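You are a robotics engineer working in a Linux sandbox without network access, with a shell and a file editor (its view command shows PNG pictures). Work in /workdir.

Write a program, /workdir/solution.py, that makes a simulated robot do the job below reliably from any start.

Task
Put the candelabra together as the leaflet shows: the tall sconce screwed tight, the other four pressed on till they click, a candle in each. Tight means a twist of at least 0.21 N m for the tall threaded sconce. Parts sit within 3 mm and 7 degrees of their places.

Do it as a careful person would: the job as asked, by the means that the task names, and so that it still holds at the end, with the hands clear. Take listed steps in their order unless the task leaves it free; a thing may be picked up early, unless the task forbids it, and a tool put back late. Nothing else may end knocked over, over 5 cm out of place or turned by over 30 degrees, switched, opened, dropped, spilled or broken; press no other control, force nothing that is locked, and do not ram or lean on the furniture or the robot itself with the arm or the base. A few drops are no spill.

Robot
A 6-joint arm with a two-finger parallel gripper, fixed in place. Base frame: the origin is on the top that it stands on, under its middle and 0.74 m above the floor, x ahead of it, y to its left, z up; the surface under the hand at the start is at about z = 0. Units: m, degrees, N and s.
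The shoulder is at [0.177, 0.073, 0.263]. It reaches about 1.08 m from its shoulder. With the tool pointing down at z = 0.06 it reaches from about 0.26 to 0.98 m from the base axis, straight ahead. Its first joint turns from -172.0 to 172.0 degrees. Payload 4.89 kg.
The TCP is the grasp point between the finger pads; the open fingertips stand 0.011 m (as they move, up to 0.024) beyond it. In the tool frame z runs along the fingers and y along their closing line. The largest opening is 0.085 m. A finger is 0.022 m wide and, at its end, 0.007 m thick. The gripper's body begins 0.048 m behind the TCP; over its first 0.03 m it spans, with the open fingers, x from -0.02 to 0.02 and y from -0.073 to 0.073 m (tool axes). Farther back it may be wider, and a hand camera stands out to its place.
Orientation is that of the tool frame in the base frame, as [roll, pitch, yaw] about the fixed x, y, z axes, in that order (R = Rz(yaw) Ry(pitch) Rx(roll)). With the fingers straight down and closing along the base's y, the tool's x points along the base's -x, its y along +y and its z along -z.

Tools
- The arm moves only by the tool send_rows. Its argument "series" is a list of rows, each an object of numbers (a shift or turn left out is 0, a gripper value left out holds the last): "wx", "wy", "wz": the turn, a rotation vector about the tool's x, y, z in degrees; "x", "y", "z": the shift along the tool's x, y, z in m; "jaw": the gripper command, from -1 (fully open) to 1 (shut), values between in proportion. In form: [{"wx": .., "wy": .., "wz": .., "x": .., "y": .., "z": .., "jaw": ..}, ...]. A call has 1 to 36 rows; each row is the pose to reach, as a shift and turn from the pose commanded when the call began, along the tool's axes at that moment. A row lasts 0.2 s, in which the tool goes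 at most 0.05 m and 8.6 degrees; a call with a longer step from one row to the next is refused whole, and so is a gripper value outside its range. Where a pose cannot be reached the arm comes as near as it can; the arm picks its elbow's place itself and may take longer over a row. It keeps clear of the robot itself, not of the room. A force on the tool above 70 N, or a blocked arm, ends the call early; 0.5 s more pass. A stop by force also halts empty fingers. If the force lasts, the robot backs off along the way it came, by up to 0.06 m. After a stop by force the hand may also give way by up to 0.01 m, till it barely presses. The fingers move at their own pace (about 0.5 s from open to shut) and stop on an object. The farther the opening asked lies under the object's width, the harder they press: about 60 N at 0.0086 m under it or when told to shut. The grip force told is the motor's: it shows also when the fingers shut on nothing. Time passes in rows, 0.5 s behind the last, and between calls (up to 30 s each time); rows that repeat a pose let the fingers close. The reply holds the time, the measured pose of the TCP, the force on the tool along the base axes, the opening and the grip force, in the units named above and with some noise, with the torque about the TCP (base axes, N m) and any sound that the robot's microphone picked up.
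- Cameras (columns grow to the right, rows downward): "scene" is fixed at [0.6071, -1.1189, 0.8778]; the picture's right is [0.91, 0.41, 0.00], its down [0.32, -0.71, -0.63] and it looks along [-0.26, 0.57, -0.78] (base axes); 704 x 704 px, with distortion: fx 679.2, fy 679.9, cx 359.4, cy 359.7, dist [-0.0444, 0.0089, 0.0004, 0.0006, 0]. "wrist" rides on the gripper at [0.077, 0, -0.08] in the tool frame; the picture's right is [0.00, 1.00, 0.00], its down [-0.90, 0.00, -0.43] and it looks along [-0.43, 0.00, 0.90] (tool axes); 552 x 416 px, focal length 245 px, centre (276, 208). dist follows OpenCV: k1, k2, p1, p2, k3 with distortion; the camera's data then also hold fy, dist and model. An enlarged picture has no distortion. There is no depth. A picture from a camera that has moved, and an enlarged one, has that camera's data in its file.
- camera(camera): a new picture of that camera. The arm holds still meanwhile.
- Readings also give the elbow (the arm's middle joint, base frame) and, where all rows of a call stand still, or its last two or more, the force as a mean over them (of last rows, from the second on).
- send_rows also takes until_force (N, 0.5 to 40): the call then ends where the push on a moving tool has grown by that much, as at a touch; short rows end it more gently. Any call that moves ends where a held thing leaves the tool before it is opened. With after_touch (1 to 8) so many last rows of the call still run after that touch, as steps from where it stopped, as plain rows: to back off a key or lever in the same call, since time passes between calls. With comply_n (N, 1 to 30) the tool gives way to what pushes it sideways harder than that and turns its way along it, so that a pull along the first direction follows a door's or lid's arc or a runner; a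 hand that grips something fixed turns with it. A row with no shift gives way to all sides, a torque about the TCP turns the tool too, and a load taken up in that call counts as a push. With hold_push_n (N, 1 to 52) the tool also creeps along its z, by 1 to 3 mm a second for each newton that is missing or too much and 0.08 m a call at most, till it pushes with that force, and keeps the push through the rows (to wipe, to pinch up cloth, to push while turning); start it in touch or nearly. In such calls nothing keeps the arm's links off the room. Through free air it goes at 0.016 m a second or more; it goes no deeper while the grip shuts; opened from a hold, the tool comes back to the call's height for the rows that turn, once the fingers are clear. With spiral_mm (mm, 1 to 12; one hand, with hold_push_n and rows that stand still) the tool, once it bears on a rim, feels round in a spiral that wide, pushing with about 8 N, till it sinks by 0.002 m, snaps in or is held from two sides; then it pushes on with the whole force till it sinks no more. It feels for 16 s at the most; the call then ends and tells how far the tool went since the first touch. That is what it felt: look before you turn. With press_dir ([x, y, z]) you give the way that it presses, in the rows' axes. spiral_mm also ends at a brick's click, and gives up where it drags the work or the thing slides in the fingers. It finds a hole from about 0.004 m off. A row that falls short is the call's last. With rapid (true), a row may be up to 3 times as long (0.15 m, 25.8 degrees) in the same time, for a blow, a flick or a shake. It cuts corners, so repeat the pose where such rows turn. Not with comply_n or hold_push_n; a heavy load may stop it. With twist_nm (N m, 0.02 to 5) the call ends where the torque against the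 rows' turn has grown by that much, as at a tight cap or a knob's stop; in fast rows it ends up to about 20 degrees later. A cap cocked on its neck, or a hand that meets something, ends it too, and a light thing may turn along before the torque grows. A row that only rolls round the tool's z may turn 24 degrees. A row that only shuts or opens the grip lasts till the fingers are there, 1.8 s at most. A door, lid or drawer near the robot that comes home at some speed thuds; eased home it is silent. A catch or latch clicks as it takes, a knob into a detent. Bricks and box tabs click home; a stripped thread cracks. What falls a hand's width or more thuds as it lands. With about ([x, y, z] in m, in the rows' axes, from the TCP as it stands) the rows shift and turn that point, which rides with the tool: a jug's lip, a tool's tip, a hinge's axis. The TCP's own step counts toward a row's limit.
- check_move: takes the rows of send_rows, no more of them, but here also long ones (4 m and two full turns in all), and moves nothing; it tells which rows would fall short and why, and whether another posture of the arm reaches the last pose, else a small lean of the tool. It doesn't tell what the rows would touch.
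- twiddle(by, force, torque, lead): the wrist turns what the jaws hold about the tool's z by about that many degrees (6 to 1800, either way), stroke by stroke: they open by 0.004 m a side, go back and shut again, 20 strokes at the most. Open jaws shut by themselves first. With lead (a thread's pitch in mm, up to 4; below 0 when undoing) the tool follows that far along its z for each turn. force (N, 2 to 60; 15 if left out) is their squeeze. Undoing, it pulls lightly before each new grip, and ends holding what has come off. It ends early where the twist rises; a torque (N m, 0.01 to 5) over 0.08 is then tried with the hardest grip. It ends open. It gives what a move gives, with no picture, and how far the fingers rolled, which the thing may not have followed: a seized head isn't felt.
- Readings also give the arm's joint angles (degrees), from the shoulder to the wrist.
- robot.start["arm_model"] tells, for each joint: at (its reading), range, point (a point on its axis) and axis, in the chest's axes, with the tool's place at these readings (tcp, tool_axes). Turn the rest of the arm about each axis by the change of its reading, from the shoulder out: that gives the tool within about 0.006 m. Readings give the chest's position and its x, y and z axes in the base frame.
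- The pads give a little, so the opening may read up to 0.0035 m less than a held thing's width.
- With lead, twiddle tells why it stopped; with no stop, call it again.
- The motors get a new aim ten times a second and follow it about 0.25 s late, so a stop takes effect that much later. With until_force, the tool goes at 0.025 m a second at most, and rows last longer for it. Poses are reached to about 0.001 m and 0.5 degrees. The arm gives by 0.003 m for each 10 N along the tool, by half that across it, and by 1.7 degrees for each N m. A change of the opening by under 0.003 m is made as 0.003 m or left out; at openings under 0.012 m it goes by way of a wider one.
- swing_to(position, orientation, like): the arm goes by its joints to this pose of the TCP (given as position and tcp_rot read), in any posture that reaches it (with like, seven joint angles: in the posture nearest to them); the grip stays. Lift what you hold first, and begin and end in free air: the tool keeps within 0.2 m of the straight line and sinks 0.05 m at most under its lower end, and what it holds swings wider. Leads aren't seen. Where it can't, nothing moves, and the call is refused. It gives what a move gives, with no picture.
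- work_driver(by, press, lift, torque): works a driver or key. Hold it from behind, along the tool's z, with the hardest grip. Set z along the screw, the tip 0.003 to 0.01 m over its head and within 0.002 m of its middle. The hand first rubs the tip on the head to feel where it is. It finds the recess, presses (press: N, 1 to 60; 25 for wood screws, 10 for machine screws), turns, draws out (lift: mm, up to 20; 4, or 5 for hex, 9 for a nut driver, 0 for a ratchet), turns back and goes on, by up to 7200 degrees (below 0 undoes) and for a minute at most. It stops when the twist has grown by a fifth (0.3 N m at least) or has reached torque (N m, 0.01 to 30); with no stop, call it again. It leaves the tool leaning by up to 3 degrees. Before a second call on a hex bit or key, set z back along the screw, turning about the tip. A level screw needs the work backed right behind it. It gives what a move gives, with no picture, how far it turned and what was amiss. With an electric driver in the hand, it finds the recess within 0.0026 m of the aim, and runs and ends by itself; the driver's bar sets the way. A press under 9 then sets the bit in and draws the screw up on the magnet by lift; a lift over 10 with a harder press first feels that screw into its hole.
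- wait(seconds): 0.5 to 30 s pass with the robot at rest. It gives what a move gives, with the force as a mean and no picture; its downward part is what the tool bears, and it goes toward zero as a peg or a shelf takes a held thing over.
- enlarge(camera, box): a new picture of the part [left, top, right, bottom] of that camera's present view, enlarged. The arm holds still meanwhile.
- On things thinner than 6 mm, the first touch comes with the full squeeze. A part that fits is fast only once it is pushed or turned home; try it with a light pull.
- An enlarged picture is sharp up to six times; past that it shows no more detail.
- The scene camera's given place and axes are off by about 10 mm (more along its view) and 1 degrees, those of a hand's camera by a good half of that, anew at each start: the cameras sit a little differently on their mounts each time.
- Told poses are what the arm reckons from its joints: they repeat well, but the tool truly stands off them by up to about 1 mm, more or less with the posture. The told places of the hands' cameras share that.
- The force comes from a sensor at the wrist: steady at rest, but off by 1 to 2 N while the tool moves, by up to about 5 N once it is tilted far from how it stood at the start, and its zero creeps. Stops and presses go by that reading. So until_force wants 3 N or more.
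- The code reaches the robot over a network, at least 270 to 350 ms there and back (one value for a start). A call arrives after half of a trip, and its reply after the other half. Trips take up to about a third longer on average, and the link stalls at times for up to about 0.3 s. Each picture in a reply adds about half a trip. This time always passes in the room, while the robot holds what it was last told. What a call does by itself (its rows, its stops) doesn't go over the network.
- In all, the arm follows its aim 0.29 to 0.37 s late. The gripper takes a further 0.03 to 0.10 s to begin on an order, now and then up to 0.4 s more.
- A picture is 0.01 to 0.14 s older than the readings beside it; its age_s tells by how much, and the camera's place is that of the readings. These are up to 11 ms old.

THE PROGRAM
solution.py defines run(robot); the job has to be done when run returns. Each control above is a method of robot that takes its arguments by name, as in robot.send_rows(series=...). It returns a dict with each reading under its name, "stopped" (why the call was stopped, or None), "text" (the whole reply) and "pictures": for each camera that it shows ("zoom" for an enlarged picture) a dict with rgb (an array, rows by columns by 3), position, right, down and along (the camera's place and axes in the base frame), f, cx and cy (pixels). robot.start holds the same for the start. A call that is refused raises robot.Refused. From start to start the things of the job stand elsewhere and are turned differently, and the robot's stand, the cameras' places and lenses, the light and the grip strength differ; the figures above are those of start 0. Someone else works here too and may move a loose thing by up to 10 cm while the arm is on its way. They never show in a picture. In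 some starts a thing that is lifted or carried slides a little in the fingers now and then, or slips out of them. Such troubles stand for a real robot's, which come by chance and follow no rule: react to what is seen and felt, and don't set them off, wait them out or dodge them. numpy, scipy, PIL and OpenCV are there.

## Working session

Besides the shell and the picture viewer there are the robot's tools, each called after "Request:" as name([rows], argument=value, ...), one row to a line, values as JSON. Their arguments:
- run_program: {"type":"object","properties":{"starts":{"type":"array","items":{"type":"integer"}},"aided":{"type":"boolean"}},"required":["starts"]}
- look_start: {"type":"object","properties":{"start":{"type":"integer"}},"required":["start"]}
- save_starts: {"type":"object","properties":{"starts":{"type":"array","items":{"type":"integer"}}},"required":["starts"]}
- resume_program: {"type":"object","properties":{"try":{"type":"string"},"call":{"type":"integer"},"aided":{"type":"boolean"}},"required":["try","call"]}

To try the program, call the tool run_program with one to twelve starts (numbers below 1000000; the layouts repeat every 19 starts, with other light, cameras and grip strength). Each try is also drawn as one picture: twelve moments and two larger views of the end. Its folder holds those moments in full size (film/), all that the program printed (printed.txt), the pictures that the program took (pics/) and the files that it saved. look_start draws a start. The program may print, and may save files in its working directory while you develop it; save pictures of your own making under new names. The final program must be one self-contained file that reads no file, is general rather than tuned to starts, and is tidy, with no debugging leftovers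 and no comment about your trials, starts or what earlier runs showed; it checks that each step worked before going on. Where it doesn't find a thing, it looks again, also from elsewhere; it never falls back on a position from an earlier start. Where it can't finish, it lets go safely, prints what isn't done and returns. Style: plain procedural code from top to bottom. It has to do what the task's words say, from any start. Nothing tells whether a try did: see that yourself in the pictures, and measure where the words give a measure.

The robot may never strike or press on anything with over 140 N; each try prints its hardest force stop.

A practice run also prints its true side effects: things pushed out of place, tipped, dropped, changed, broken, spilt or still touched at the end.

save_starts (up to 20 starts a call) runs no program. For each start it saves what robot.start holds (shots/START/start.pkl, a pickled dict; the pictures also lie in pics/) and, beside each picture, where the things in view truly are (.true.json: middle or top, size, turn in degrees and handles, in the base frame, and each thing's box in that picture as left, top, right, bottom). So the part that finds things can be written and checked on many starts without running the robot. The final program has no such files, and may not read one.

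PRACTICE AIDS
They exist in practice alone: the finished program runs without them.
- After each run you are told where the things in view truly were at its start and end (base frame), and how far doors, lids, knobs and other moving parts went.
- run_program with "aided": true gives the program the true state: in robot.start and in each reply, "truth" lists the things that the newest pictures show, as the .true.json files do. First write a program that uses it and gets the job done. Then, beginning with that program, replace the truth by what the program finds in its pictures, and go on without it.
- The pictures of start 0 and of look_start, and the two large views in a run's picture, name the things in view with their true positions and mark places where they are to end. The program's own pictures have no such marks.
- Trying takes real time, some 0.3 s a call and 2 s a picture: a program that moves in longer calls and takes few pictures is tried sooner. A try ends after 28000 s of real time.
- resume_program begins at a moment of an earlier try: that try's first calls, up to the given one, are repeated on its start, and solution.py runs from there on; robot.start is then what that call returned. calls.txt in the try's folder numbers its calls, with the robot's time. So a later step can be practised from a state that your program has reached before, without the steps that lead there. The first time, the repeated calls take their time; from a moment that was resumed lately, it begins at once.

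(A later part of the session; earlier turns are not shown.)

```bash
cd /workdir; ls; ls src tmp | head -120; wc -l src/*.py; ls runs | tail -30
```

```text
bak
pics
runs
shots
solution.py
src
start0
tmp
src:
a_geometry.py
b_arm.py
c_vision.py
d_measure.py
e_find.py
f_survey.py
g_plan.py
h_steps.py
z_dev.py

tmp:
a.txt
b.txt
b1.py
chart0.pkl
chart1.pkl
chart10.pkl
chart11.pkl
chart12.pkl
chart13.pkl
chart14.pkl
chart15.pkl
chart16.pkl
chart17.pkl
chart18.pkl
chart2.pkl
chart3.pkl
chart4.pkl
chart5.pkl
chart6.pkl
chart7.pkl
chart8.pkl
chart9.pkl
cols.pkl
core0.py
dev.py
e1.py
e10.py
e11.py
e12.py
e13.py
e14.py
e15.py
e16.py
e2.py
e2h.py
e3.py
e4.py
e5.py
e6.py
e7.py
e8.py
e9.py
e_1.py
e_2.py
e_3.py
e_4.py
ed.py
fail_2_1_10.pkl
fail_2_1_11.pkl
fail_2_1_13.pkl
fail_2_3_10.pkl
fail_2_3_11.pkl
fail_2_4_10.pkl
fail_2_4_9.pkl
fail_2_5_10.pkl
fail_2_5_13.pkl
fail_2_6_12.pkl
fail_2_6_9.pkl
final.sh
g.png
g2.png
g3.py
g4.py
geo.py
geo1.pkl
geo2.pkl
geo2.py
geofit.py
gr.py
grid.py
k1.pkl
k1.py
k2.py
k3.py
lib.py
lib_bak.py
m0.png
m1.png
m2.png
m3.png
m4.png
mc1.txt
mc2.txt
mk.sh
mont.py
mounts.pkl
nv.py
o1.txt
o2.txt
p0.py
p1.py
p1a.txt
p1b.txt
p2.py
p3.py
p4.py
p5.py
p6.py
p7.py
p8.py
pr.sh
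prof
q1.py
q10.py
q11.py
q12.py
q2.py
q3.py
  220 src/a_geometry.py
  311 src/b_arm.py
   77 src/c_vision.py
  102 src/d_measure.py
  148 src/e_find.py
  222 src/f_survey.py
  174 src/g_plan.py
  346 src/h_steps.py
  175 src/z_dev.py
 1775 total
043_start77
043_start78
043_start79
043_start80
043_start82
044_start84
044_start85
044_start86
044_start87
044_start88
044_start89
044_start90
044_start91
044_start92
044_start93
044_start94
044_start95
045_start76
045_start78
045_start85
046_start70
046_start72
046_start73
046_start74
046_start77
046_start79
046_start80
046_start82
046_start84
046_start87
```

```bash
cd /workdir; cat src/a_geometry.py src/b_arm.py
```

```text
"""Put the candelabra together: foot, long arm, bead, short arm, tall sconce, drip sconces, candles.

Parts are found by colour and measured by fitting their shapes to the edges in the wrist camera's
pictures. Every move is checked against a model of what stands on the table. Poses are 4 x 4
matrices in the base frame; a part's z runs up its axis from the middle of its underside.
"""
from functools import cache

import cv2
import numpy as np
from scipy.spatial.transform import Rotation

MM = 0.001
UP = np.array([0.0, 0.0, 1.0])


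class Record:
    """A plain bundle of named values."""

    def __init__(self, **values):
        self.__dict__.update(values)


# ---------------------------------------------------------------- poses

def pose(position=(0, 0, 0), rotvec=(0, 0, 0)):
    """A pose, or a stack of poses, from positions and rotation vectors in radians."""
    position, rotvec = np.broadcast_arrays(np.array(position, float), np.array(rotvec, float))
    T = np.zeros(position.shape[:-1] + (4, 4))
    T[..., :3, :3] = Rotation.from_rotvec(rotvec.copy()).as_matrix()
    T[..., :3, 3] = position
    T[..., 3, 3] = 1
    return T


def shift(x=0.0, y=0.0, z=0.0):
    return pose(np.stack(np.broadcast_arrays(x, y, z), -1))


def turn(axis, degrees):
    return pose(rotvec=np.multiply.outer(np.radians(degrees), np.eye(3)['xyz'.index(axis)]))


def inverse(T):
    return np.linalg.inv(T)


def apply(T, points):
    """Points given in a pose's frame, in the frame that the pose is given in."""
    return np.atleast_2d(points) @ np.swapaxes(T[..., :3, :3], -1, -2) + T[..., None, :3, 3]


def rotvec_of(T):
    return Rotation.from_matrix(T[..., :3, :3]).as_rotvec()


def norm(vectors):
    return np.linalg.norm(vectors, axis=-1)


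def dot(a, b):
    return np.sum(a * b, -1)


def angle_between(a, b):
    return np.degrees(np.arctan2(norm(np.cross(a, b)), dot(a, b)))


def tilt_of(T):
    return angle_between(T[..., :3, 2], UP)


def levelled(T):
    """The pose turned about its own z until its y is level."""
    return T @ turn('z', np.degrees(np.arctan2(-T[2, 1], -T[2, 0])))


def squared(T, frame, keep):
    """The pose set upright in a frame, with its heading and with its offsets along the axes to keep."""
    offset = inverse(frame) @ T
    return frame @ pose(offset[:3, 3] * keep, rotvec_of(offset) * UP)


def grid(*ranges):
    """Every combination of the given values, as one flat array per range."""
    return [values.ravel() for values in np.meshgrid(*ranges, indexing='ij')]


# ---------------------------------------------------------------- shapes (sizes in mm)

def lathe(profile, x=0.0, sides=32):
    """Rings of a turned body; the profile (radius, height) runs up its outside."""
    a = np.arange(sides) * 2 * np.pi / sides
    grow = 2 / (1 + np.cos(np.pi / sides))
    return MM * np.array([np.c_[x + grow * r * np.cos(a), grow * r * np.sin(a), np.full(sides, z)]
                          for r, z in profile])


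def prism(profile, x=0.0, y=0.0):
    """Rings of a square-cornered body; the profile is (half length, half width, height)."""
    return MM * np.array([[[x + a, y + b, z], [x - a, y + b, z], [x - a, y - b, z], [x + a, y - b, z]]
                          for a, b, z in profile])


def cuboid(a, b, low, high, x=0.0, y=0.0):
    return prism([(0, 0, low), (a, b, low), (a, b, high), (0, 0, high)], x, y)


def make_mesh(*bodies):
    """Faces of the bodies, and their edges with the two faces that meet there."""
    quads, ends, faces, flat = [], [], [], []
    for rings in bodies:
        after = np.roll(rings, -1, 1)
        q = np.stack([rings[:-1], after[:-1], after[1:], rings[1:]], 2)
        ids = sum(map(len, quads)) + np.arange(q.shape[0] * q.shape[1]).reshape(q.shape[:2])
        quads.append(q.reshape(-1, 4, 3))
        flat.append(np.full(ids.size, 0.99 if rings.shape[1] == 4 else 0.5))
        for axis, corner in ((0, 1), (1, 3)):
            ends.append(q[:, :, [0, corner]].reshape(-1, 2, 3))
            faces.append(np.c_[ids.ravel(), np.roll(ids, 1, axis).ravel()])
    quads, ends, faces, flat = map(np.concatenate, (quads, ends, faces, flat))
    normals = np.cross(quads[:, 2] - quads[:, 0], quads[:, 3] - quads[:, 1])
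    normals /= norm(normals)[:, None] + 1e-15
    real = norm(ends[:, 0] - ends[:, 1]) > 1e-6
    ends, faces = ends[real], faces[real]
    corners = quads[:, 0]
    middle = (corners.min(0) + corners.max(0)) / 2
    return Record(bodies=bodies, quads=quads, normals=normals, ends=ends, faces=faces, corners=corners, middle=middle,
                  radius=norm(corners - middle).max(), round=bodies[0].shape[1] > 4,
                  bands=[rings[k:k + 2].reshape(-1, 3) for rings in bodies for k in range(len(rings) - 1)],
                  sharp=dot(normals[faces[:, 0]], normals[faces[:, 1]]) < flat[faces[:, 0]])


def rod(radius, low, high, x=0.0, y=0.0):
    """A solid for collision checks: middle, half sizes and the rounding of its upright edges."""
    return MM * np.array([x, y, (low + high) / 2, radius, radius, (high - low) / 2, radius])


def box(a, b, low, high, x=0.0, y=0.0):
    return MM * np.array([x, y, (low + high) / 2, a, b, (high - low) / 2, 0])


def solid_distance(solid, points):
    """Distance from points to a solid; negative inside it."""
    q = np.abs(points - solid[:3]) - solid[3:6]
    x, y = q[..., 0] + solid[6], q[..., 1] + solid[6]
    side = np.hypot(np.maximum(x, 0), np.maximum(y, 0)) + np.minimum(np.maximum(x, y), 0) - solid[6]
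    return np.hypot(np.maximum(side, 0), np.maximum(q[..., 2], 0)) + np.minimum(np.maximum(side, q[..., 2]), 0)


def solid_points(solid, spacing):
    """Points spread over the surface of a solid."""
    points = np.column_stack(grid(*[np.linspace(-1, 1, int(np.ceil(2 * h / spacing)) + 1) for h in solid[3:6]]))
    points = points[np.abs(points).max(1) == 1]
    if solid[6]:
        points[:, :2] *= (np.abs(points[:, :2]).max(1) / (norm(points[:, :2]) + 1e-9))[:, None]
    return solid[:3] + points * solid[3:6]


def cross_arm(name, half, pin, depth, slack):
    """A flat bar with a square hole in its middle and a pin near each end."""
    bar = prism([(6.35, 6.35, 0), (half, 12, 0), (half, 12, 10), (6.35, 6.35, 10), (6.35, 6.35, 0)])
    pins = [lathe([(0, 10), (2.8, 10), (2.8, 17), (0, 17)], x, 12) for x in (pin, -pin)]
    holds = [(24, max(0.4 * abs(roll) - 0.4, 0), 10, roll) for roll in (0, 5, -5, 7.5, -7.5, 10, -10)]
    return Record(name=name, colour='iron', holds=holds, symmetry=180, rests=(0,), depth=depth, slack=slack,
                  pin=pin, mesh=make_mesh(bar, *pins),
                  solids=[box(half, 12, 0, 10), rod(3, 10, 17, pin), rod(3, 10, 17, -pin)])


POST = Record(mesh=make_mesh(prism([(0, 0, 56), (6, 6, 56), (6, 6, 104), (3.5, 3.5, 108), (0, 0, 108)])))

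# For each part: its holds (a width, the heights between which the pads bear, and the roll of the closing
# line; the first hold is for fitting it), the step of the turns about its axis that leave it the same,
# the tilts at which it rests on a flat top, how deep it goes onto its seat, and how far above the seat
# it may come to bear when it is rightly on.
FOOT = Record(
    name='foot', colour='iron', holds=[(12, 60, 100, 0)], symmetry=90, rests=(0,),
    mesh=make_mesh(lathe([(0, 0), (75, 0), (75, 7.6), (45, 11), (22.5, 16.5), (11.3, 27.5), (16.9, 41.7),
                          (11.6, 49.6), (18, 52.7), (18, 56), (0, 56)], sides=48), *POST.mesh.bodies,
                   lathe([(0, 108), (4, 108), (4, 119), (3, 120), (0, 120)], sides=16)),
    solids=[rod(75, 0, 10), rod(45, 10, 17), rod(19, 17, 56), box(6, 6, 56, 120)])
LONG_ARM = cross_arm('long arm', half=122, pin=110, depth=64, slack=8)
SHORT_ARM = cross_arm('short arm', half=88, pin=76, depth=22, slack=4)
BEAD = Record(
    name='bead', colour='oak', holds=[(38, 6, 26, 0), (32, 4, 28, 90), (32, 4, 28, -90)], symmetry=15,
    rests=(0, 90), depth=54, slack=8,
    mesh=make_mesh(lathe([(9.9, 0), (13.9, 0), (18.7, 8), (19.4, 16), (18.7, 24), (13.9, 32), (9.9, 32), (9.9, 0)])),
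    solids=[rod(19.4, 0, 32)])
TALL_SCONCE = Record(
    name='tall sconce', colour='brass', holds=[(28.8, 14, 42, 0), (42, 9, 33, 90), (42, 9, 33, -90)], symmetry=15,
    rests=(0, 90, 180), depth=12, slack=10,
    mesh=make_mesh(lathe([(0, 12), (5, 12), (5, 0), (12, 0), (12, 4), (14.5, 8.3), (14.5, 42), (11.9, 42),
                          (11.9, 18.5), (0, 18.5)])),
    solids=[rod(14.5, 0, 42)])
DRIP_SCONCE = Record(
    name='drip sconce', colour='brass', holds=[(27.5, 13.5, 33, 0), (46, 3, 22, 0)], symmetry=15,
    rests=(0, 47, 115, 180), depth=7, slack=5,
    mesh=make_mesh(lathe([(0, 0), (11, 0), (11, 6.7), (23.1, 12), (23.1, 13), (13.7, 11), (13.7, 33), (12, 33),
                          (12, 10), (0, 10)])),
    solids=[rod(11, 0, 7), rod(17, 7, 10), rod(23, 10, 13), rod(13.7, 13, 33)])
CANDLE = Record(
    name='candle', colour='wax', holds=[(20.8, 66, 95, 0), (20.8, 38, 67, 0), (20.8, 8, 37, 0)], symmetry=15,
    rests=(0, 90), depth=21, slack=10,
    mesh=make_mesh(lathe([(0, 0), (9.4, 0), (10.5, 3.6), (10.5, 97.5), (8.1, 105.5), (1.2, 110), (0, 110)])),
    solids=[rod(10.5, 0, 110)])
PARTS = (FOOT, LONG_ARM, SHORT_ARM, CANDLE, DRIP_SCONCE, TALL_SCONCE, BEAD)

# The felt board with its candle rack (at its +x end) and pegs, the leaflet, and the robot's own stand.
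BOARD = Record(
    name='board', colour='felt', rests=(0,), mesh=make_mesh(cuboid(400, 125, 0, 9), cuboid(85, 55, 9, 35, 275, -52.5)),
    solids=[box(400, 125, 0, 9), box(86, 56, 9, 35, 275, -52.5)]
    + [rod(3, 9, 16, x, y) for x, y in ((-285, -10), (-165, -85), (-245, -85), (-325, -85))],
    holes=MM * np.array([(215, -85, 13), (275, -85, 13), (335, -85, 13), (245, -20, 13), (305, -20, 13)]))
LEAFLET = Record(
    name='leaflet', lean=28, mesh=make_mesh(cuboid(210, 0.5, 0, 310)), solids=[box(215, 52, 0, 313, 0, 48)])
STAND = Record(
    name='stand',
    mesh=make_mesh(cuboid(150, 160, 68, 102, 5, -59), lathe([(0, 102), (80, 102), (80, 330), (0, 330)], 60)),
    solids=[box(150, 160, 66, 103, 5, -59), rod(85, 103, 330, 60), rod(115, 190, 350, 60),
            rod(52, 103, 1200, -92, -175), rod(220, 870, 1200, -92, -175)])


# ---------------------------------------------------------------- the arm and the hand

SHOULDER = np.array([0.06, 0.0, 0.263])
UPPER_ARM, FOREARM, ARM_OFFSET, WRIST_LINK, HAND_LENGTH = 0.425, 0.3922, 0.1333, 0.1, 0.242
JOINT_LOW = np.radians([-166, -90, 3, -60, 22, -170])
JOINT_HIGH = np.radians([166, 108, 157, 265, 158, 170])
SPARE_LOW, SPARE_HIGH = np.radians([[2, 2, 12, 2, 2, 3], [2, 2, 2, 2, 2, 3]])
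JOINT_WEIGHTS = np.array([1, 1, 1, 0.6, 0.6, 0.3])
LINK_RADII = np.repeat([0.068, 0.073, 0.06, 0.047], [6, 10, 11, 4])
OPEN = 0.085
CAMERA = shift(0.077, 0, -0.0795) @ turn('y', -25.48) @ turn('z', 90)


def joints_for(T):
    """The six joint angles for tool poses, elbow up; not a number where a pose is out of reach."""
    along, across = T[..., :3, 2], T[..., :3, 0]
    wrist = T[..., :3, 3] - HAND_LENGTH * along - SHOULDER
    with np.errstate(invalid='ignore', divide='ignore'):
        pan = np.arctan2(wrist[..., 1], wrist[..., 0]) - np.arcsin(ARM_OFFSET / norm(wrist[..., :2]))
        ahead = np.stack([np.cos(pan), np.sin(pan), 0 * pan], -1)
        side = np.cross(UP, ahead)
        link = np.cross(side, along)
        link /= norm(link)[..., None]
        end = wrist + WRIST_LINK * link
        x, z = dot(end, ahead), end[..., 2]
        elbow = np.arccos((x * x + z * z - UPPER_ARM ** 2 - FOREARM ** 2) / (2 * UPPER_ARM * FOREARM))
        lift = np.arctan2(x, z) - np.arctan2(FOREARM * np.sin(elbow), UPPER_ARM + FOREARM * np.cos(elbow))
        pitch = lift + elbow - np.arctan2(link[..., 2], -dot(link, ahead))
        roll = np.arctan2(dot(np.cross(link, across), along), dot(link, across))
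        return np.stack([pan, lift, elbow, pitch, np.arccos(dot(side, along)), roll], -1)


def in_reach(q, spare=1.0):
    return ((q > JOINT_LOW + spare * SPARE_LOW) & (q < JOINT_HIGH - spare * SPARE_HIGH)).all(-1)


def arm_frames(q):
    """Frames at the shoulder, the elbow, the two wrist joints and the TCP."""
    q = np.degrees(np.moveaxis(q, -1, 0))
    shoulder = pose(SHOULDER) @ turn('z', q[0]) @ turn('y', q[1])
    elbow = shoulder @ shift(z=UPPER_ARM) @ turn('y', q[2])
    first = elbow @ shift(z=FOREARM) @ turn('y', -q[3])
    second = first @ shift(WRIST_LINK, ARM_OFFSET) @ turn('x', 90 - q[4])
    return shoulder, elbow, first, second, second @ turn('z', -q[5]) @ turn('y', 180) @ shift(z=HAND_LENGTH)


def link_points(q):
    """Points along the middles of the upper arm, the forearm and the wrist."""
    shoulder, elbow, first, second, _ = arm_frames(q)
    return np.concatenate([
        apply(shoulder, np.linspace([0, 0.138, 0.2], [0, 0.138, UPPER_ARM], 6)),
        apply(elbow, np.linspace([0, 0.007, 0], [0, 0.007, FOREARM], 10)),
        apply(first, np.linspace([0, -0.01, 0], [0, ARM_OFFSET, 0], 6)),
        apply(second, np.linspace([-WRIST_LINK - 0.008, 0, 0], [0, 0, 0], 5)),
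        apply(second, np.linspace([0, 0, 0.02], [0, 0, -0.07], 4))], -2)


def fingertip(width):
    """How far the fingertips stand beyond the TCP."""
    return MM * np.interp(width / MM, [12, 25, 40, 60, 85], [25.1, 25.0, 23.6, 19.8, 11.5])


def finger_solids(width):
    """The pad, the back and the knuckle of each finger at this opening, in the tool frame."""
    y, tip = width / MM / 2, fingertip(width) / MM
    return [solid for s in (1, -1) for solid in (box(11, 3.7, tip - 37.5, tip, 0, s * (y + 3.7)),
                                                 box(11, 3.3, tip - 45, tip - 7, 0, s * (y + 10.7)),
                                                 box(19, 15, tip - 62, tip - 37, 0, s * (y + 15)))]


BODY_SOLIDS = [box(20, 72, -95, -48), rod(42, -170, -82), box(16, 17, -122, -83, -40), box(16, 17, -116, -80, 81)]
BODY_POINTS = np.concatenate([solid_points(solid, 16 * MM) for solid in BODY_SOLIDS])


def hand_points(width):
    """Points on the hand in the tool frame, and the gap that each should keep beyond the least."""
    fingers = np.concatenate([solid_points(solid, spacing * MM)
                              for solid, spacing in zip(finger_solids(width), (6, 8, 12) * 2)])
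    points = np.concatenate([fingers, BODY_POINTS])
    return points, np.interp(fingertip(width) - points[:, 2], [0.03, 0.07], [0, 0.005])


def distance_to(things, points, cap=0.06):
    """Distance from points to the table and the given things, up to a cap."""
    gap = np.minimum(points[..., 2], cap)
    flat, least = points.reshape(-1, 3), gap.reshape(-1)
    for thing in things:
        local = (flat - thing.T[:3, 3]) @ thing.T[:3, :3]
        solids = np.array(thing.kind.solids)
        low, high = (solids[:, :3] - solids[:, 3:6]).min(0) - cap, (solids[:, :3] + solids[:, 3:6]).max(0) + cap
        near = np.flatnonzero(((local > low) & (local < high)).all(1))
        for solid in solids if len(near) else ():
            least[near] = np.minimum(least[near], solid_distance(solid, local[near]))
    return gap


def load_points(kind):
    return np.concatenate([solid_points(solid, 14 * MM) for solid in kind.solids])


def clearance(things, poses, width, load=None):
    """For each tool pose the least gap from hand, arm and load (points in the tool frame) to the things."""
    q = joints_for(poses)
    good = in_reach(q, 0)
    gap = np.full(len(poses), -1.0)
    if good.any():
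        points, extra = hand_points(width)
        if load is not None:
            points, extra = np.concatenate([points, load]), np.r_[extra, np.zeros(len(load))]
        links = link_points(q[good])
        to_own_arm = norm(apply(poses[good], BODY_POINTS[::5])[:, :, None] - links[:, None, :16]).min((1, 2))
        gap[good] = np.min([(distance_to(things, apply(poses[good], points)) - extra).min(1),
                            (distance_to(things, links, 0.12) - LINK_RADII).min(1), np.sign(to_own_arm - 0.062)], 0)
    return gap


# ---------------------------------------------------------------- the model of what is where

def add_thing(job, kind, T):
    job.things.append(Record(kind=kind, T=T, parent=None))
    return job.things[-1]


def middle_of(thing):
    return apply(thing.T, thing.kind.mesh.middle)[0]


def things_of(job, kind):
    return [thing for thing in job.things if thing.kind is kind]


def obstacles(job, *besides):
    return [thing for thing in job.things if thing not in (job.held, *besides)]


def loose_parts(job):
    return [thing for thing in obstacles(job, job.foot) if thing.kind in PARTS and not thing.parent]


def forget(job, thing):
    """Drop a thing from the model and note where to look for it."""
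    job.things.remove(thing)
    job.lost_at.append(middle_of(thing) * [1, 1, 0])


def set_pose(job, thing, T):
    """Give a thing a new pose; what sits on it goes along."""
    for child in job.things:
        if child.parent is thing:
            set_pose(job, child, T @ inverse(thing.T) @ child.T)
    thing.T = T


# ---------------------------------------------------------------- moving

def tool_pose(job):
    return pose(job.reading['position'], Rotation.from_euler('xyz', job.reading['tcp_rot'], degrees=True).as_rotvec())


def held_points(job):
    return apply(job.grasp, load_points(job.held.kind)) if job.held else None


def take_reading(job, reading):
    """Keep the newest reading, and notice when a held part has left the fingers.

    The arm stands within half a step of its resolution from the commanded pose, which is reckoned
    along and held that near to the reading.
    """
    job.reading = reading
    tool = tool_pose(job)
    aim = tool if reading['stopped'] else job.aim
    job.aim = (pose(np.clip((aim - tool)[:3, 3], -0.6 * MM, 0.6 * MM)) @ tool
               @ pose(rotvec=np.clip(rotvec_of(inverse(tool) @ aim), -0.005, 0.005)))
    job.clicked |= any(sound in str(reading.get('heard')) for sound in ('snap', 'click'))
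    if job.held:
        job.held.T = tool @ job.grasp
        if reading['width'] < 4 * MM:
            lost, job.held = job.held, None
            if lost is not job.foot:
                forget(job, lost)
            raise RuntimeError(f'the {lost.kind.name} slipped out of the fingers')
        if abs(reading['width'] - job.held_width) > 5 * MM:
            job.held_width = reading['width']
            raise RuntimeError(f'the {job.held.kind.name} shifted in the fingers')
    return reading


def send(job, poses, **options):
    """Send tool poses as the rows of one call."""
    steps = inverse(job.aim) @ poses
    rows = [dict(zip(('x', 'y', 'z', 'wx', 'wy', 'wz'), values))
            for values in np.c_[steps[:, :3, 3], np.degrees(rotvec_of(steps))].round(6).tolist()]
    job.aim = poses[-1]
    return take_reading(job, job.robot.send_rows(series=rows, **options))


def bear_down(job, rows, **options):
    """Let the tool creep straight down, as the options say, for so many still rows."""
    return send(job, np.array([job.aim] * rows), press_dir=(-job.aim[2, :3]).tolist(), **options)


def set_fingers(job, width):
    take_reading(job, job.robot.send_rows(series=[{'jaw': float(np.clip(1 - 2 * width / OPEN, -1, 1))}]))


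def straight_leg(start, end, count=200):
    """The poses along a straight line, turning evenly."""
    share = np.linspace(0, 1, count)[:, None]
    return pose(share * (end - start)[:3, 3]) @ start @ pose(rotvec=share * rotvec_of(inverse(start) @ end))


def joint_leg(start, end, count=500):
    """The poses that the tool passes through when each joint turns evenly."""
    return arm_frames(np.linspace(joints_for(start), joints_for(end), count))[-1]


def leg_rows(leg, step):
    """How many rows of at most this step (and a matching turn) it takes to reach each pose of a leg."""
    moves = inverse(leg[:-1]) @ leg[1:]
    return np.r_[0, np.cumsum(np.maximum(norm(moves[:, :3, 3]) / step, np.degrees(norm(rotvec_of(moves))) / 7))]


def follow(job, leg, step=0.04):
    """Go along a leg, starting and stopping softly; tell whether the arm reached its end."""
    rows = leg_rows(leg, step)
    calls = int(np.ceil(rows[-1] / 24 + 1e-9))
    for call in range(calls):
        count = int(np.ceil(rows[-1] / calls)) + 2
        pace = np.minimum(np.minimum(np.arange(count), np.arange(count)[::-1]) + 1, 3)
        at = (call + np.cumsum(pace) / pace.sum()) * rows[-1] / calls
        poses = leg[np.minimum(np.searchsorted(rows, at - 1e-9), len(leg) - 1)]
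        if send(job, poses)['stopped']:
            raise RuntimeError(f"a move was stopped ({job.reading['stopped']})")
        if norm((tool_pose(job) - poses[-1])[:3, 3]) > 0.012:
            return False
    return True


def settle_at(job, goal):
    """Go straight to a pose nearby and correct until the tool stands there."""
    for _ in range(3):
        if leg_rows(np.array([job.aim, goal]), 0.02)[-1] > 0.015 and not follow(job, straight_leg(job.aim, goal), 0.02):
            raise RuntimeError('a pose is out of reach')


def feel_to(job, goal, force):
    """Go slowly and straight towards a pose; tell whether a touch ended the move."""
    count = int(np.clip(np.ceil(leg_rows(np.array([job.aim, goal]), 4.5 * MM)[-1]), 1, 36))
    return bool(send(job, straight_leg(job.aim, goal, count + 1)[1:], until_force=force)['stopped'])


def drawn_in(T):
    """The pose, brought towards the shoulder as far as it takes to be in reach."""
    inward = np.r_[(SHOULDER - T[:3, 3])[:2], 0]
    options = pose(np.outer(np.arange(0, 0.3, 0.02), inward / norm(inward))) @ T
    return options[np.argmax(in_reach(joints_for(options), 0.5))]


def leg_is_clear(things, leg, width, load, straight):
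    """A straight leg may stay as tight as its ends are; any other must soon leave them for free air."""
    rows = leg_rows(leg, 0.012)
    at = np.linspace(0, rows[-1], int(rows[-1]) + 2)
    poses = leg[np.searchsorted(rows, at - 1e-9)]
    gap = clearance(things, poses, width, load)
    if straight:
        need = min(gap[0], 0.012)
    else:
        need = np.minimum(np.minimum(gap[0] + 3 * MM * at, gap[-1] + 3 * MM * at[::-1]), 0.02)
    return (gap > np.maximum(need - 1 * MM, -0.1)).all() and np.abs(np.diff(joints_for(poses), axis=0)).max() < 1


def effort(job, q, weight):
    """A cost for postures: for being far from the present one, and for being near one that led to a mishap."""
    cost = weight * np.abs(q - joints_for(tool_pose(job))) @ JOINT_WEIGHTS
    for shunned in job.shunned:
        cost += 3 * np.fmax(0, 1 - np.abs(np.sin(q - joints_for(shunned))) @ JOINT_WEIGHTS / 0.7)
    return cost


def find_route(job, start, goal, width, load):
    """Legs from start to goal: straight out, across by the joints as low as is clear, straight in."""
    things = obstacles(job)
    low = min(start[2, 3], goal[2, 3])
    detours = [[(0, 0, max(height - T[2, 3], 0), 0) for T in (start, goal)] for height in low + np.arange(0, 0.4, 0.04)]
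    detours += list(job.dice.uniform([-0.12, -0.12, 0, 0], [0.12, 0.12, 0.25, 1], (60, 2, 4)))
    for detour in detours:
        first, last = (drawn_in(pose(way[:3]) @ T @ pose(rotvec=way[3] * np.cross(T[2, :3], UP)))
                       for way, T in zip(detour, (start, goal)))
        if not in_reach(joints_for(np.array([first, last])), 0).all():
            continue
        legs = [straight_leg(start, first), joint_leg(first, last), straight_leg(goal, last)]
        if all(leg_is_clear(things, legs[k], width, load, k != 1) for k in (0, 2, 1)):
            return [leg for leg in (legs[0], legs[1], legs[2][::-1]) if leg_rows(leg, 0.04)[-1] > 0.01]
    return None


def travel(job, goal):
    """Take the tool to a pose by a clear route; tell whether it got there."""
    job.goal = goal
    legs = find_route(job, job.aim, goal, job.reading['width'], held_points(job))
    step = 0.02 if job.held and job.held.kind is FOOT else 0.04
    return legs is not None and all(follow(job, leg, step) for leg in legs)


def go_to(job, goal):
    if not travel(job, goal) and not travel(job, goal):
        raise RuntimeError('there is no clear route')
    settle_at(job, goal)
```

```bash
cd /workdir; cat src/c_vision.py src/d_measure.py src/e_find.py
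```

```text
# ---------------------------------------------------------------- pictures

ANY_TILT = (0, -15, 15, -30, 30, -45, 45)


def hand_kind(width):
    solids = finger_solids(width) + BODY_SOLIDS[:1]
    bodies = [cuboid(a, b, z - c, z + c, x, y) for x, y, z, a, b, c, _ in np.array(solids) / MM]
    return Record(mesh=make_mesh(*bodies), solids=solids)


def make_view(job, picture, target):
    """A wrist picture of a target, with its camera's told pose and the hand as it stood.

    Of the gap between the told place and the one reckoned from the tool, the share that turns with the
    tool is the camera's own; the share that does not is taken out, so that both agree on the base frame.
    """
    tool = tool_pose(job)
    told = pose(picture['position'], rotvec_of(np.c_[picture['right'], picture['down'], picture['along']]))
    job.told_gaps += list(np.c_[np.eye(3)[:, :2], tool[:3, :3], (told - tool @ CAMERA)[:3, 3]])
    terms = np.array(job.told_gaps)
    told[:2, 3] -= np.linalg.lstsq(terms[:, :5], terms[:, 5], rcond=0.1)[0][:2]
    return Record(rgb=picture['rgb'], told=told, hand=Record(kind=hand_kind(job.reading['width']), T=tool),
                  target=target, f=picture['f'], centre=np.array([picture['cx'], picture['cy']]) - 0.5,
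                  smooth=cv2.GaussianBlur(picture['rgb'].astype(np.float32), (0, 0), 0.9))


def project(view, camera, points):
    local = apply(inverse(camera), points)
    return local[..., :2] / np.maximum(local[..., 2:], 0.005) * view.f + view.centre


def photograph(job, target, radius):
    """An enlarged wrist picture of a ball round the target."""
    lens = job.robot.start['pictures']['wrist']
    height, width = lens['rgb'].shape[:2]
    x, y, z = apply(inverse(tool_pose(job) @ CAMERA @ job.mount), target)[0]
    size = np.clip(lens['f'] * radius * norm([x, y, z]) / z ** 2, height / 12, height / 2)
    half = size * np.array([width / height, 1])
    middle = np.clip([lens['cx'] + lens['f'] * x / z, lens['cy'] + lens['f'] * y / z], half, [width, height] - half)
    reply = job.robot.enlarge(camera='wrist', box=[int(round(edge)) for edge in (*(middle - half), *(middle + half))])
    return make_view(job, reply['pictures']['zoom'], target)


def blocked_sight(job, poses, target, margin):
    """A cost for each tool pose at which a thing or the arm comes near the line from camera to target."""
    others = [thing for thing in obstacles(job)
              if thing.kind in (STAND, LEAFLET) or distance_to([thing], target[None])[0] > 8 * MM]
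    line = target + ((poses @ CAMERA)[:, None, :3, 3] - target) * np.linspace(0.1, 0.9, 30)[:, None]
    shoulder = arm_frames(np.nan_to_num(joints_for(poses)))[0]
    upper_arm = apply(shoulder, np.linspace([0, 0.138, 0], [0, 0.138, UPPER_ARM], 8))
    gap = np.minimum(distance_to(others, line), norm(line[:, :, None] - upper_arm[:, None]).min(2) - 0.07)
    return 150 * np.maximum(0, margin - gap.min(1))


def look_at(job, target, radius, distance=None, unlike=(), tilts=ANY_TILT):
    """Bring the camera to where it sees a ball round the target, from another side than the given views."""
    distance = distance or max(0.19, radius / 0.36)
    off_axis = np.clip(np.radians(30) - np.arctan(radius / distance), np.radians(16), np.radians(20))
    aim = CAMERA[:3, 3] + distance * np.array([-np.sin(off_axis), 0, np.cos(off_axis)])
    yaw, tilt, extra = grid(np.arange(0, 360, 20), tilts, (0, 0.05, 0.12))
    poses = pose(target) @ turn('z', yaw) @ turn('y', 180 + tilt) @ pose(-aim) @ shift(z=-extra)
    eyes, q = (poses @ CAMERA)[:, :3, 3], joints_for(poses)
    cost = effort(job, q, 1) + np.abs(tilt) / 20 + 20 * extra
    for view in unlike:
        cost += np.maximum(0, 32 - angle_between(eyes - target, view.told[:3, 3] - target)) / 4
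    cost += blocked_sight(job, poses, target, min(radius, 0.03))
    cost[~in_reach(q)] = np.inf
    order = np.argsort(cost)[:np.isfinite(cost).sum()]
    for batch in np.array_split(order, len(order) // 20 + 1):
        clear = clearance(obstacles(job), poses[batch], job.reading['width'], held_points(job)) > 0.022
        for k in batch[clear][:3]:
            if travel(job, poses[k]):
                return photograph(job, target, radius)
    return None


# ---------------------------------------------------------------- measuring

def hidden(mesh, eye, points):
    """Which points the mesh hides from the eye, all in the mesh's frame."""
    rays, centre = points - eye, mesh.middle - eye
    near = norm(np.cross(rays, centre)) < mesh.radius * norm(rays)
    if near.any():
        quads = mesh.quads - eye
        offset = dot(quads[:, 0], mesh.normals)
        front, rays = offset < 0, rays[near]
        hit = (rays @ mesh.normals[front].T) * (1 - 0.6 * MM / norm(rays))[:, None] < offset[front]
        for k in range(4):
            hit &= rays @ np.cross(quads[front, k], quads[front, (k + 1) % 4]).T <= 1e-12
        near[near] = hit.any(1)
    return near


def in_picture(view, pixels, border=0):
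    return ((pixels > border) & (pixels < np.array(view.rgb.shape[1::-1]) - 1 - border)).all(-1)


def outline(view, camera, mesh, T, blockers):
    """Points on a mesh's edges in sight, their pixels, the edges' directions, and the share in sight."""
    eye = camera[:3, 3]
    local_eye = apply(inverse(T), eye)[0]
    front = (dot(local_eye - mesh.quads[:, 0], mesh.normals) > 0)[mesh.faces]
    ends = apply(T, mesh.ends[(front[:, 0] != front[:, 1]) | (front[:, 0] & mesh.sharp)])
    steps = np.diff(project(view, camera, ends), axis=1)[:, 0]
    run = np.r_[0, np.cumsum(norm(steps) + 1e-9)]
    at = np.interp(np.arange(0.5, run[-1], max(4, run[-1] / 1000)), run, np.arange(len(run)))
    k = at.astype(int)
    points = ends[k, 0] + (at - k)[:, None] * (ends[k, 1] - ends[k, 0])
    pixels = project(view, camera, points)
    own = ~hidden(mesh, local_eye, apply(inverse(T), points))
    seen = own & in_picture(view, pixels, 4)
    for other in [view.hand, *blockers]:
        into = inverse(other.T)
        seen[seen] = ~hidden(other.kind.mesh, apply(into, eye)[0], apply(into, points[seen]))
    along = steps[k[seen]]
    return points[seen], pixels[seen], along / norm(along)[:, None], seen.sum() / max(own.sum(), 1)


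def edges_across(view, pixels, along, reach):
    """Where the picture has edges on lines across an outline, and how distinct they are."""
    across, t = along[:, ::-1] * [1, -1], np.arange(-reach - 2, reach + 3.0)
    profile = 0
    for side in (-2, 0, 2):
        at = ((pixels + side * along)[:, None] + t[:, None] * across[:, None]).astype(np.float32)
        profile += cv2.remap(view.smooth, at, None, cv2.INTER_LINEAR, borderMode=cv2.BORDER_REPLICATE) / 3
    slope = norm((profile[:, 2:] - profile[:, :-2]) / (profile.mean(1, keepdims=True) + 25))
    left, middle, right = slope[:, :-2], slope[:, 1:-1], slope[:, 2:]
    peak = (middle > left) & (middle >= right)
    offsets = t[2:-2] + peak * 0.5 * (left - right) / np.minimum(left - 2 * middle + right, -1e-9)
    return across, offsets, peak * middle ** 2 / (middle ** 2 + 0.1 ** 2)


def fit(job, thing, views, doubt, scales=(2, 1, 0.5, 0.3), others=None, mount_doubt=1e-9):
    """Fit a thing's pose (and perhaps the camera's mount) to the edges in the views.

    The doubt is the spread of the present pose: sideways and in height (mm), in tilt and in heading
    (degrees). Edges are sought at each of the scales (mm) in turn. The answer holds the new pose, the
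    share of its outline that lies on edges, and the share that is in sight.
    """
    others = [other for other in job.things if other is not thing] if others is None else others
    spread = np.repeat([*np.multiply(doubt[:2], MM), *np.radians(doubt[2:]), mount_doubt, 2 * mount_doubt],
                       [2, 1, 2, 1, 3, 3])
    middle, state = middle_of(thing), np.zeros(12)
    T, mount, match, sight = thing.T, job.mount, [[0.0]], []
    for scale in scales:
        terms, sight = [], []
        for view in views:
            camera = view.told @ mount
            points, pixels, along, share = outline(view, camera, thing.kind.mesh, T, others)
            sight.append(share)
            if len(points) < 8:
                continue
            seen, lever = apply(inverse(camera), points), points - middle - state[:3]
            zoom = view.f / seen[:, 2:]
            reach = int(np.clip(3 * scale * MM * np.median(zoom), 4, 60))
            across, offsets, strength = edges_across(view, pixels, along, reach)
            pull = np.c_[across, -dot(across, seen[:, :2]) / seen[:, 2]] * zoom
            push = pull @ camera[:3, :3].T
            slopes = np.c_[push, np.cross(lever, push), -pull, -np.cross(seen, pull)]
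            terms.append((slopes, offsets + (slopes @ state)[:, None], strength, np.maximum(scale * MM * zoom, 0.8)))
        for _ in range(5 if terms else 0):
            normal, wanted, match = np.diag(spread ** -2.0), np.zeros(12), []
            for slopes, offsets, strength, width in terms:
                odds = strength * np.exp(-0.5 * ((offsets - (slopes @ state)[:, None]) / width) ** 2)
                weight = 0.1 / (odds.sum(1) + 0.15) / width[:, 0] ** 2
                normal += slopes.T @ (slopes * (weight * odds.sum(1))[:, None])
                wanted += slopes.T @ (weight * dot(odds, offsets))
                match.append(odds.max(1))
            state = np.linalg.solve(normal, wanted)
        T = pose(middle + state[:3], state[3:6]) @ pose(-middle) @ thing.T
        mount = job.mount @ pose(state[6:9], state[9:])
    return Record(kind=thing.kind, T=T, mount=mount, match=np.concatenate(match).mean(), sight=np.mean(sight))


def best_of(fits):
    return max(fits, key=lambda found: found.match)


# ---------------------------------------------------------------- finding

FELT = np.array([120.0, 136.0, 153.0])


def colour_masks(job, view):
    """Which pixels show which material, once the picture is balanced on the felt."""
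    rgb = view.smooth * job.balance
    red, yellow = np.moveaxis(-np.diff(np.log(rgb + 4)), 2, 0)
    grey, light = (np.abs(red - 0.045) < 0.1) & (np.abs(yellow - 0.055) < 0.115), rgb.max(2) > 140
    brass = (red > -0.06) & (yellow > 1.5 * red + 0.22)
    wax = (red > 0.55) & (yellow < red - 0.3)
    timber = ~brass & ~wax & (yellow > 0.2) & (yellow > 0.9 * red)
    felt, oak = (red < -0.055) & (yellow < -0.04), timber & (red > 0.275)
    return {'felt': felt, 'iron': grey & ~light, 'paper': grey & light, 'brass': brass, 'wax': wax, 'oak': oak,
            'bare': felt | timber & ~oak}


def cast(eye, points, height):
    """Where the lines from the eye through the points meet a level plane."""
    rays = points - eye
    return eye + rays * (height - eye[2]) / np.minimum(rays[..., 2:], -1e-6)


def paint(shape, outlines):
    """A mask that is 1 within the convex hull of each outline."""
    canvas = np.zeros(shape, np.uint8)
    for pixels in outlines:
        cv2.fillConvexPoly(canvas, cv2.convexHull(np.int32(8 * np.clip(pixels, -20000, 20000))), 1, cv2.LINE_8, 3)
    return canvas


def silhouette(job, view, thing, skipped=0):
    """The pixels that a thing takes up, leaving out so many of its lowest bands."""
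    camera = view.told @ job.mount
    bands = [apply(thing.T, band) for band in thing.kind.mesh.bands[skipped:]]
    return paint(view.rgb.shape[:2], [project(view, camera, band) for band in bands
                                      if ((band - camera[:3, 3]) @ camera[:3, 2] > 0.01).any()])


def covered(job, view, colour, besides=None):
    """The pixels taken up by the hand and the known things, save flats on which this colour stands out."""
    flats = {BOARD: 3 if colour in ('oak', 'brass') else 6, FOOT: 0 if colour == 'iron' else 4}
    return np.max([silhouette(job, view, thing, flats.get(thing.kind, 0))
                   for thing in [view.hand, *job.things] if thing is not besides], 0)


def top_under(job, points):
    """The height of the table, the felt or the rack under the points."""
    height = np.zeros(points.shape[:-1])
    for board in things_of(job, BOARD):
        local = (points - board.T[:3, 3]) @ board.T[:3, :3]
        for solid in BOARD.solids[:2]:
            height = np.where((np.abs(local - solid[:3]) < solid[3:6])[..., :2].all(-1), solid[2] + solid[5], height)
    return height


def rest_poses(kind, tilt, headings):
    """Poses of a kind at rest on a level top, its middle over the origin."""
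    T = turn('y', tilt) @ pose(-kind.mesh.middle)
    return turn('z', headings) @ shift(z=-apply(T, kind.mesh.corners)[:, 2].min()) @ T


def guesses(job, view, kind, evidence, near):
    """For each way to rest, the pose near a point's line of sight whose outline best takes in the evidence.

    Poses that have a heading come twice, since the outline may be much the same turned end for end.
    """
    camera = view.told @ job.mount
    eye, mesh = camera[:3, 3], kind.mesh
    cell = max(1.2 * MM, mesh.radius / 50)
    half = int(1.5 * mesh.radius / cell) + 4
    wide = half + int(mesh.radius / cell)
    x, y = np.meshgrid(*[np.arange(-wide, wide + 1) * cell] * 2)
    best = []
    for tilt in kind.rests:
        step = 360 if mesh.round and tilt % 180 == 0 else min(15, np.degrees(0.012 / mesh.radius))
        headings = np.arange(0, 360, step)
        rests = rest_poses(kind, tilt, headings)
        rise = apply(rests[0], mesh.middle)[0, 2]
        centre = cast(eye, near, rise + top_under(job, cast(eye, near, rise)))
        pixels = project(view, camera, centre + np.dstack([x, y, 0 * x])).astype(np.float32)
        chart = cv2.remap(evidence, pixels, None, cv2.INTER_LINEAR)
        found = []
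        for T in pose(centre - rise * UP) @ rests:
            shadows = [(cast(eye, apply(T, band), centre[2]) - centre)[:, :2] / cell + half for band in mesh.bands]
            inside = paint((2 * half + 1,) * 2, shadows)
            around = cv2.dilate(inside, np.ones((7, 7), np.uint8)) - inside
            scores = (cv2.matchTemplate(chart, np.float32(inside / inside.sum()), cv2.TM_CCORR)
                      - cv2.matchTemplate(np.maximum(chart, 0), np.float32(around / around.sum()), cv2.TM_CCORR))
            _, score, _, cells = cv2.minMaxLoc(scores)
            moved = centre + np.r_[(np.array(cells) + half - wide) * cell, 0]
            moved = cast(eye, moved, rise + top_under(job, moved))
            found.append(Record(kind=kind, T=pose(moved - centre) @ T, score=score))
        scores = np.array([guess.score for guess in found])
        about = np.cos(np.radians(headings - headings[scores.argmax()])) < 0
        best += [found[k] for k in {scores.argmax(), np.where(about, scores, scores - 9).argmax()}]
    return best


def identify(job, views, masks, kinds, near, unknown, others):
    """The thing of one of these kinds that best explains the views near a point, or None."""
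    evidence = np.select([unknown > 0, masks[kinds[0].colour], masks['bare']], [0, 1, -1]).astype(np.float32)
    found = [guess for kind in kinds for guess in guesses(job, views[-1], kind, evidence, near)]
    top, fits = max(guess.score for guess in found), []
    for guess in found:
        if guess.score > max(0.3, top - 0.2):
            size = max(1, guess.kind.mesh.radius / 0.08)
            doubt = (4 * size, 3, 6, 8) if guess.kind in PARTS else (30, 1, 0.1, 3)
            fits.append(fit(job, guess, views, doubt, size * np.array([3, 1.5, 0.8, 0.5]), others))
            fits[-1].score = guess.score
    best = max(fits, key=lambda found: found.match + found.score, default=None)
    return best if best and best.match > 0.42 else None


def in_work_area(job, point):
    return norm((point - SHOULDER)[:2]) < 1.25 and all(norm((point - board.T[:3, 3])[:2]) < 0.75
                                                       for board in things_of(job, BOARD))


def discover(job, view, masks, kinds):
    """Add the things of these kinds, all of one colour, that the view shows anew; tell where it only glimpses some."""
    camera, colour = view.told @ job.mount, kinds[0].colour
    per_metre = view.f * -camera[2, 2] / camera[2, 3]
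    margin = cv2.getStructuringElement(cv2.MORPH_ELLIPSE, (2 * int(0.003 * per_metre) + 3,) * 2)
    unknown = cv2.dilate(covered(job, view, colour), margin)
    left = np.uint8(masks[colour]) & (1 - unknown)
    blobs, glimpses = cv2.connectedComponents(left)[1], []
    cut = np.isin(blobs, np.r_[blobs[0], blobs[-1], blobs[:, 0], blobs[:, -1]])
    for _ in range(12):
        _, depth, _, seed = cv2.minMaxLoc(cv2.distanceTransform(np.pad(left, 1), cv2.DIST_L2, 3)[1:-1, 1:-1])
        if depth < 0.003 * per_metre:
            break
        near = apply(camera, np.r_[(seed - view.centre) / view.f, 1])[0]
        found = (in_work_area(job, cast(camera[:3, 3], near, 0))
                 and identify(job, [view], masks, kinds, near, unknown, job.things))
        if found:
            unknown |= cv2.dilate(silhouette(job, view, found), margin)
            whole = not cut[seed[::-1]] or found.kind is BOARD or norm(middle_of(found) - view.target) < 0.07
            if not whole or found.sight < 0.55:
                glimpses.append(middle_of(found))
            elif all(norm(middle_of(thing) - middle_of(found)) > 0.018 for thing in job.things if thing.kind in kinds):
                add_thing(job, found.kind, found.T)
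        left &= 1 - unknown
        cv2.circle(left, seed, int(2 * depth + 0.01 * per_metre), 0, -1)
    return glimpses
```

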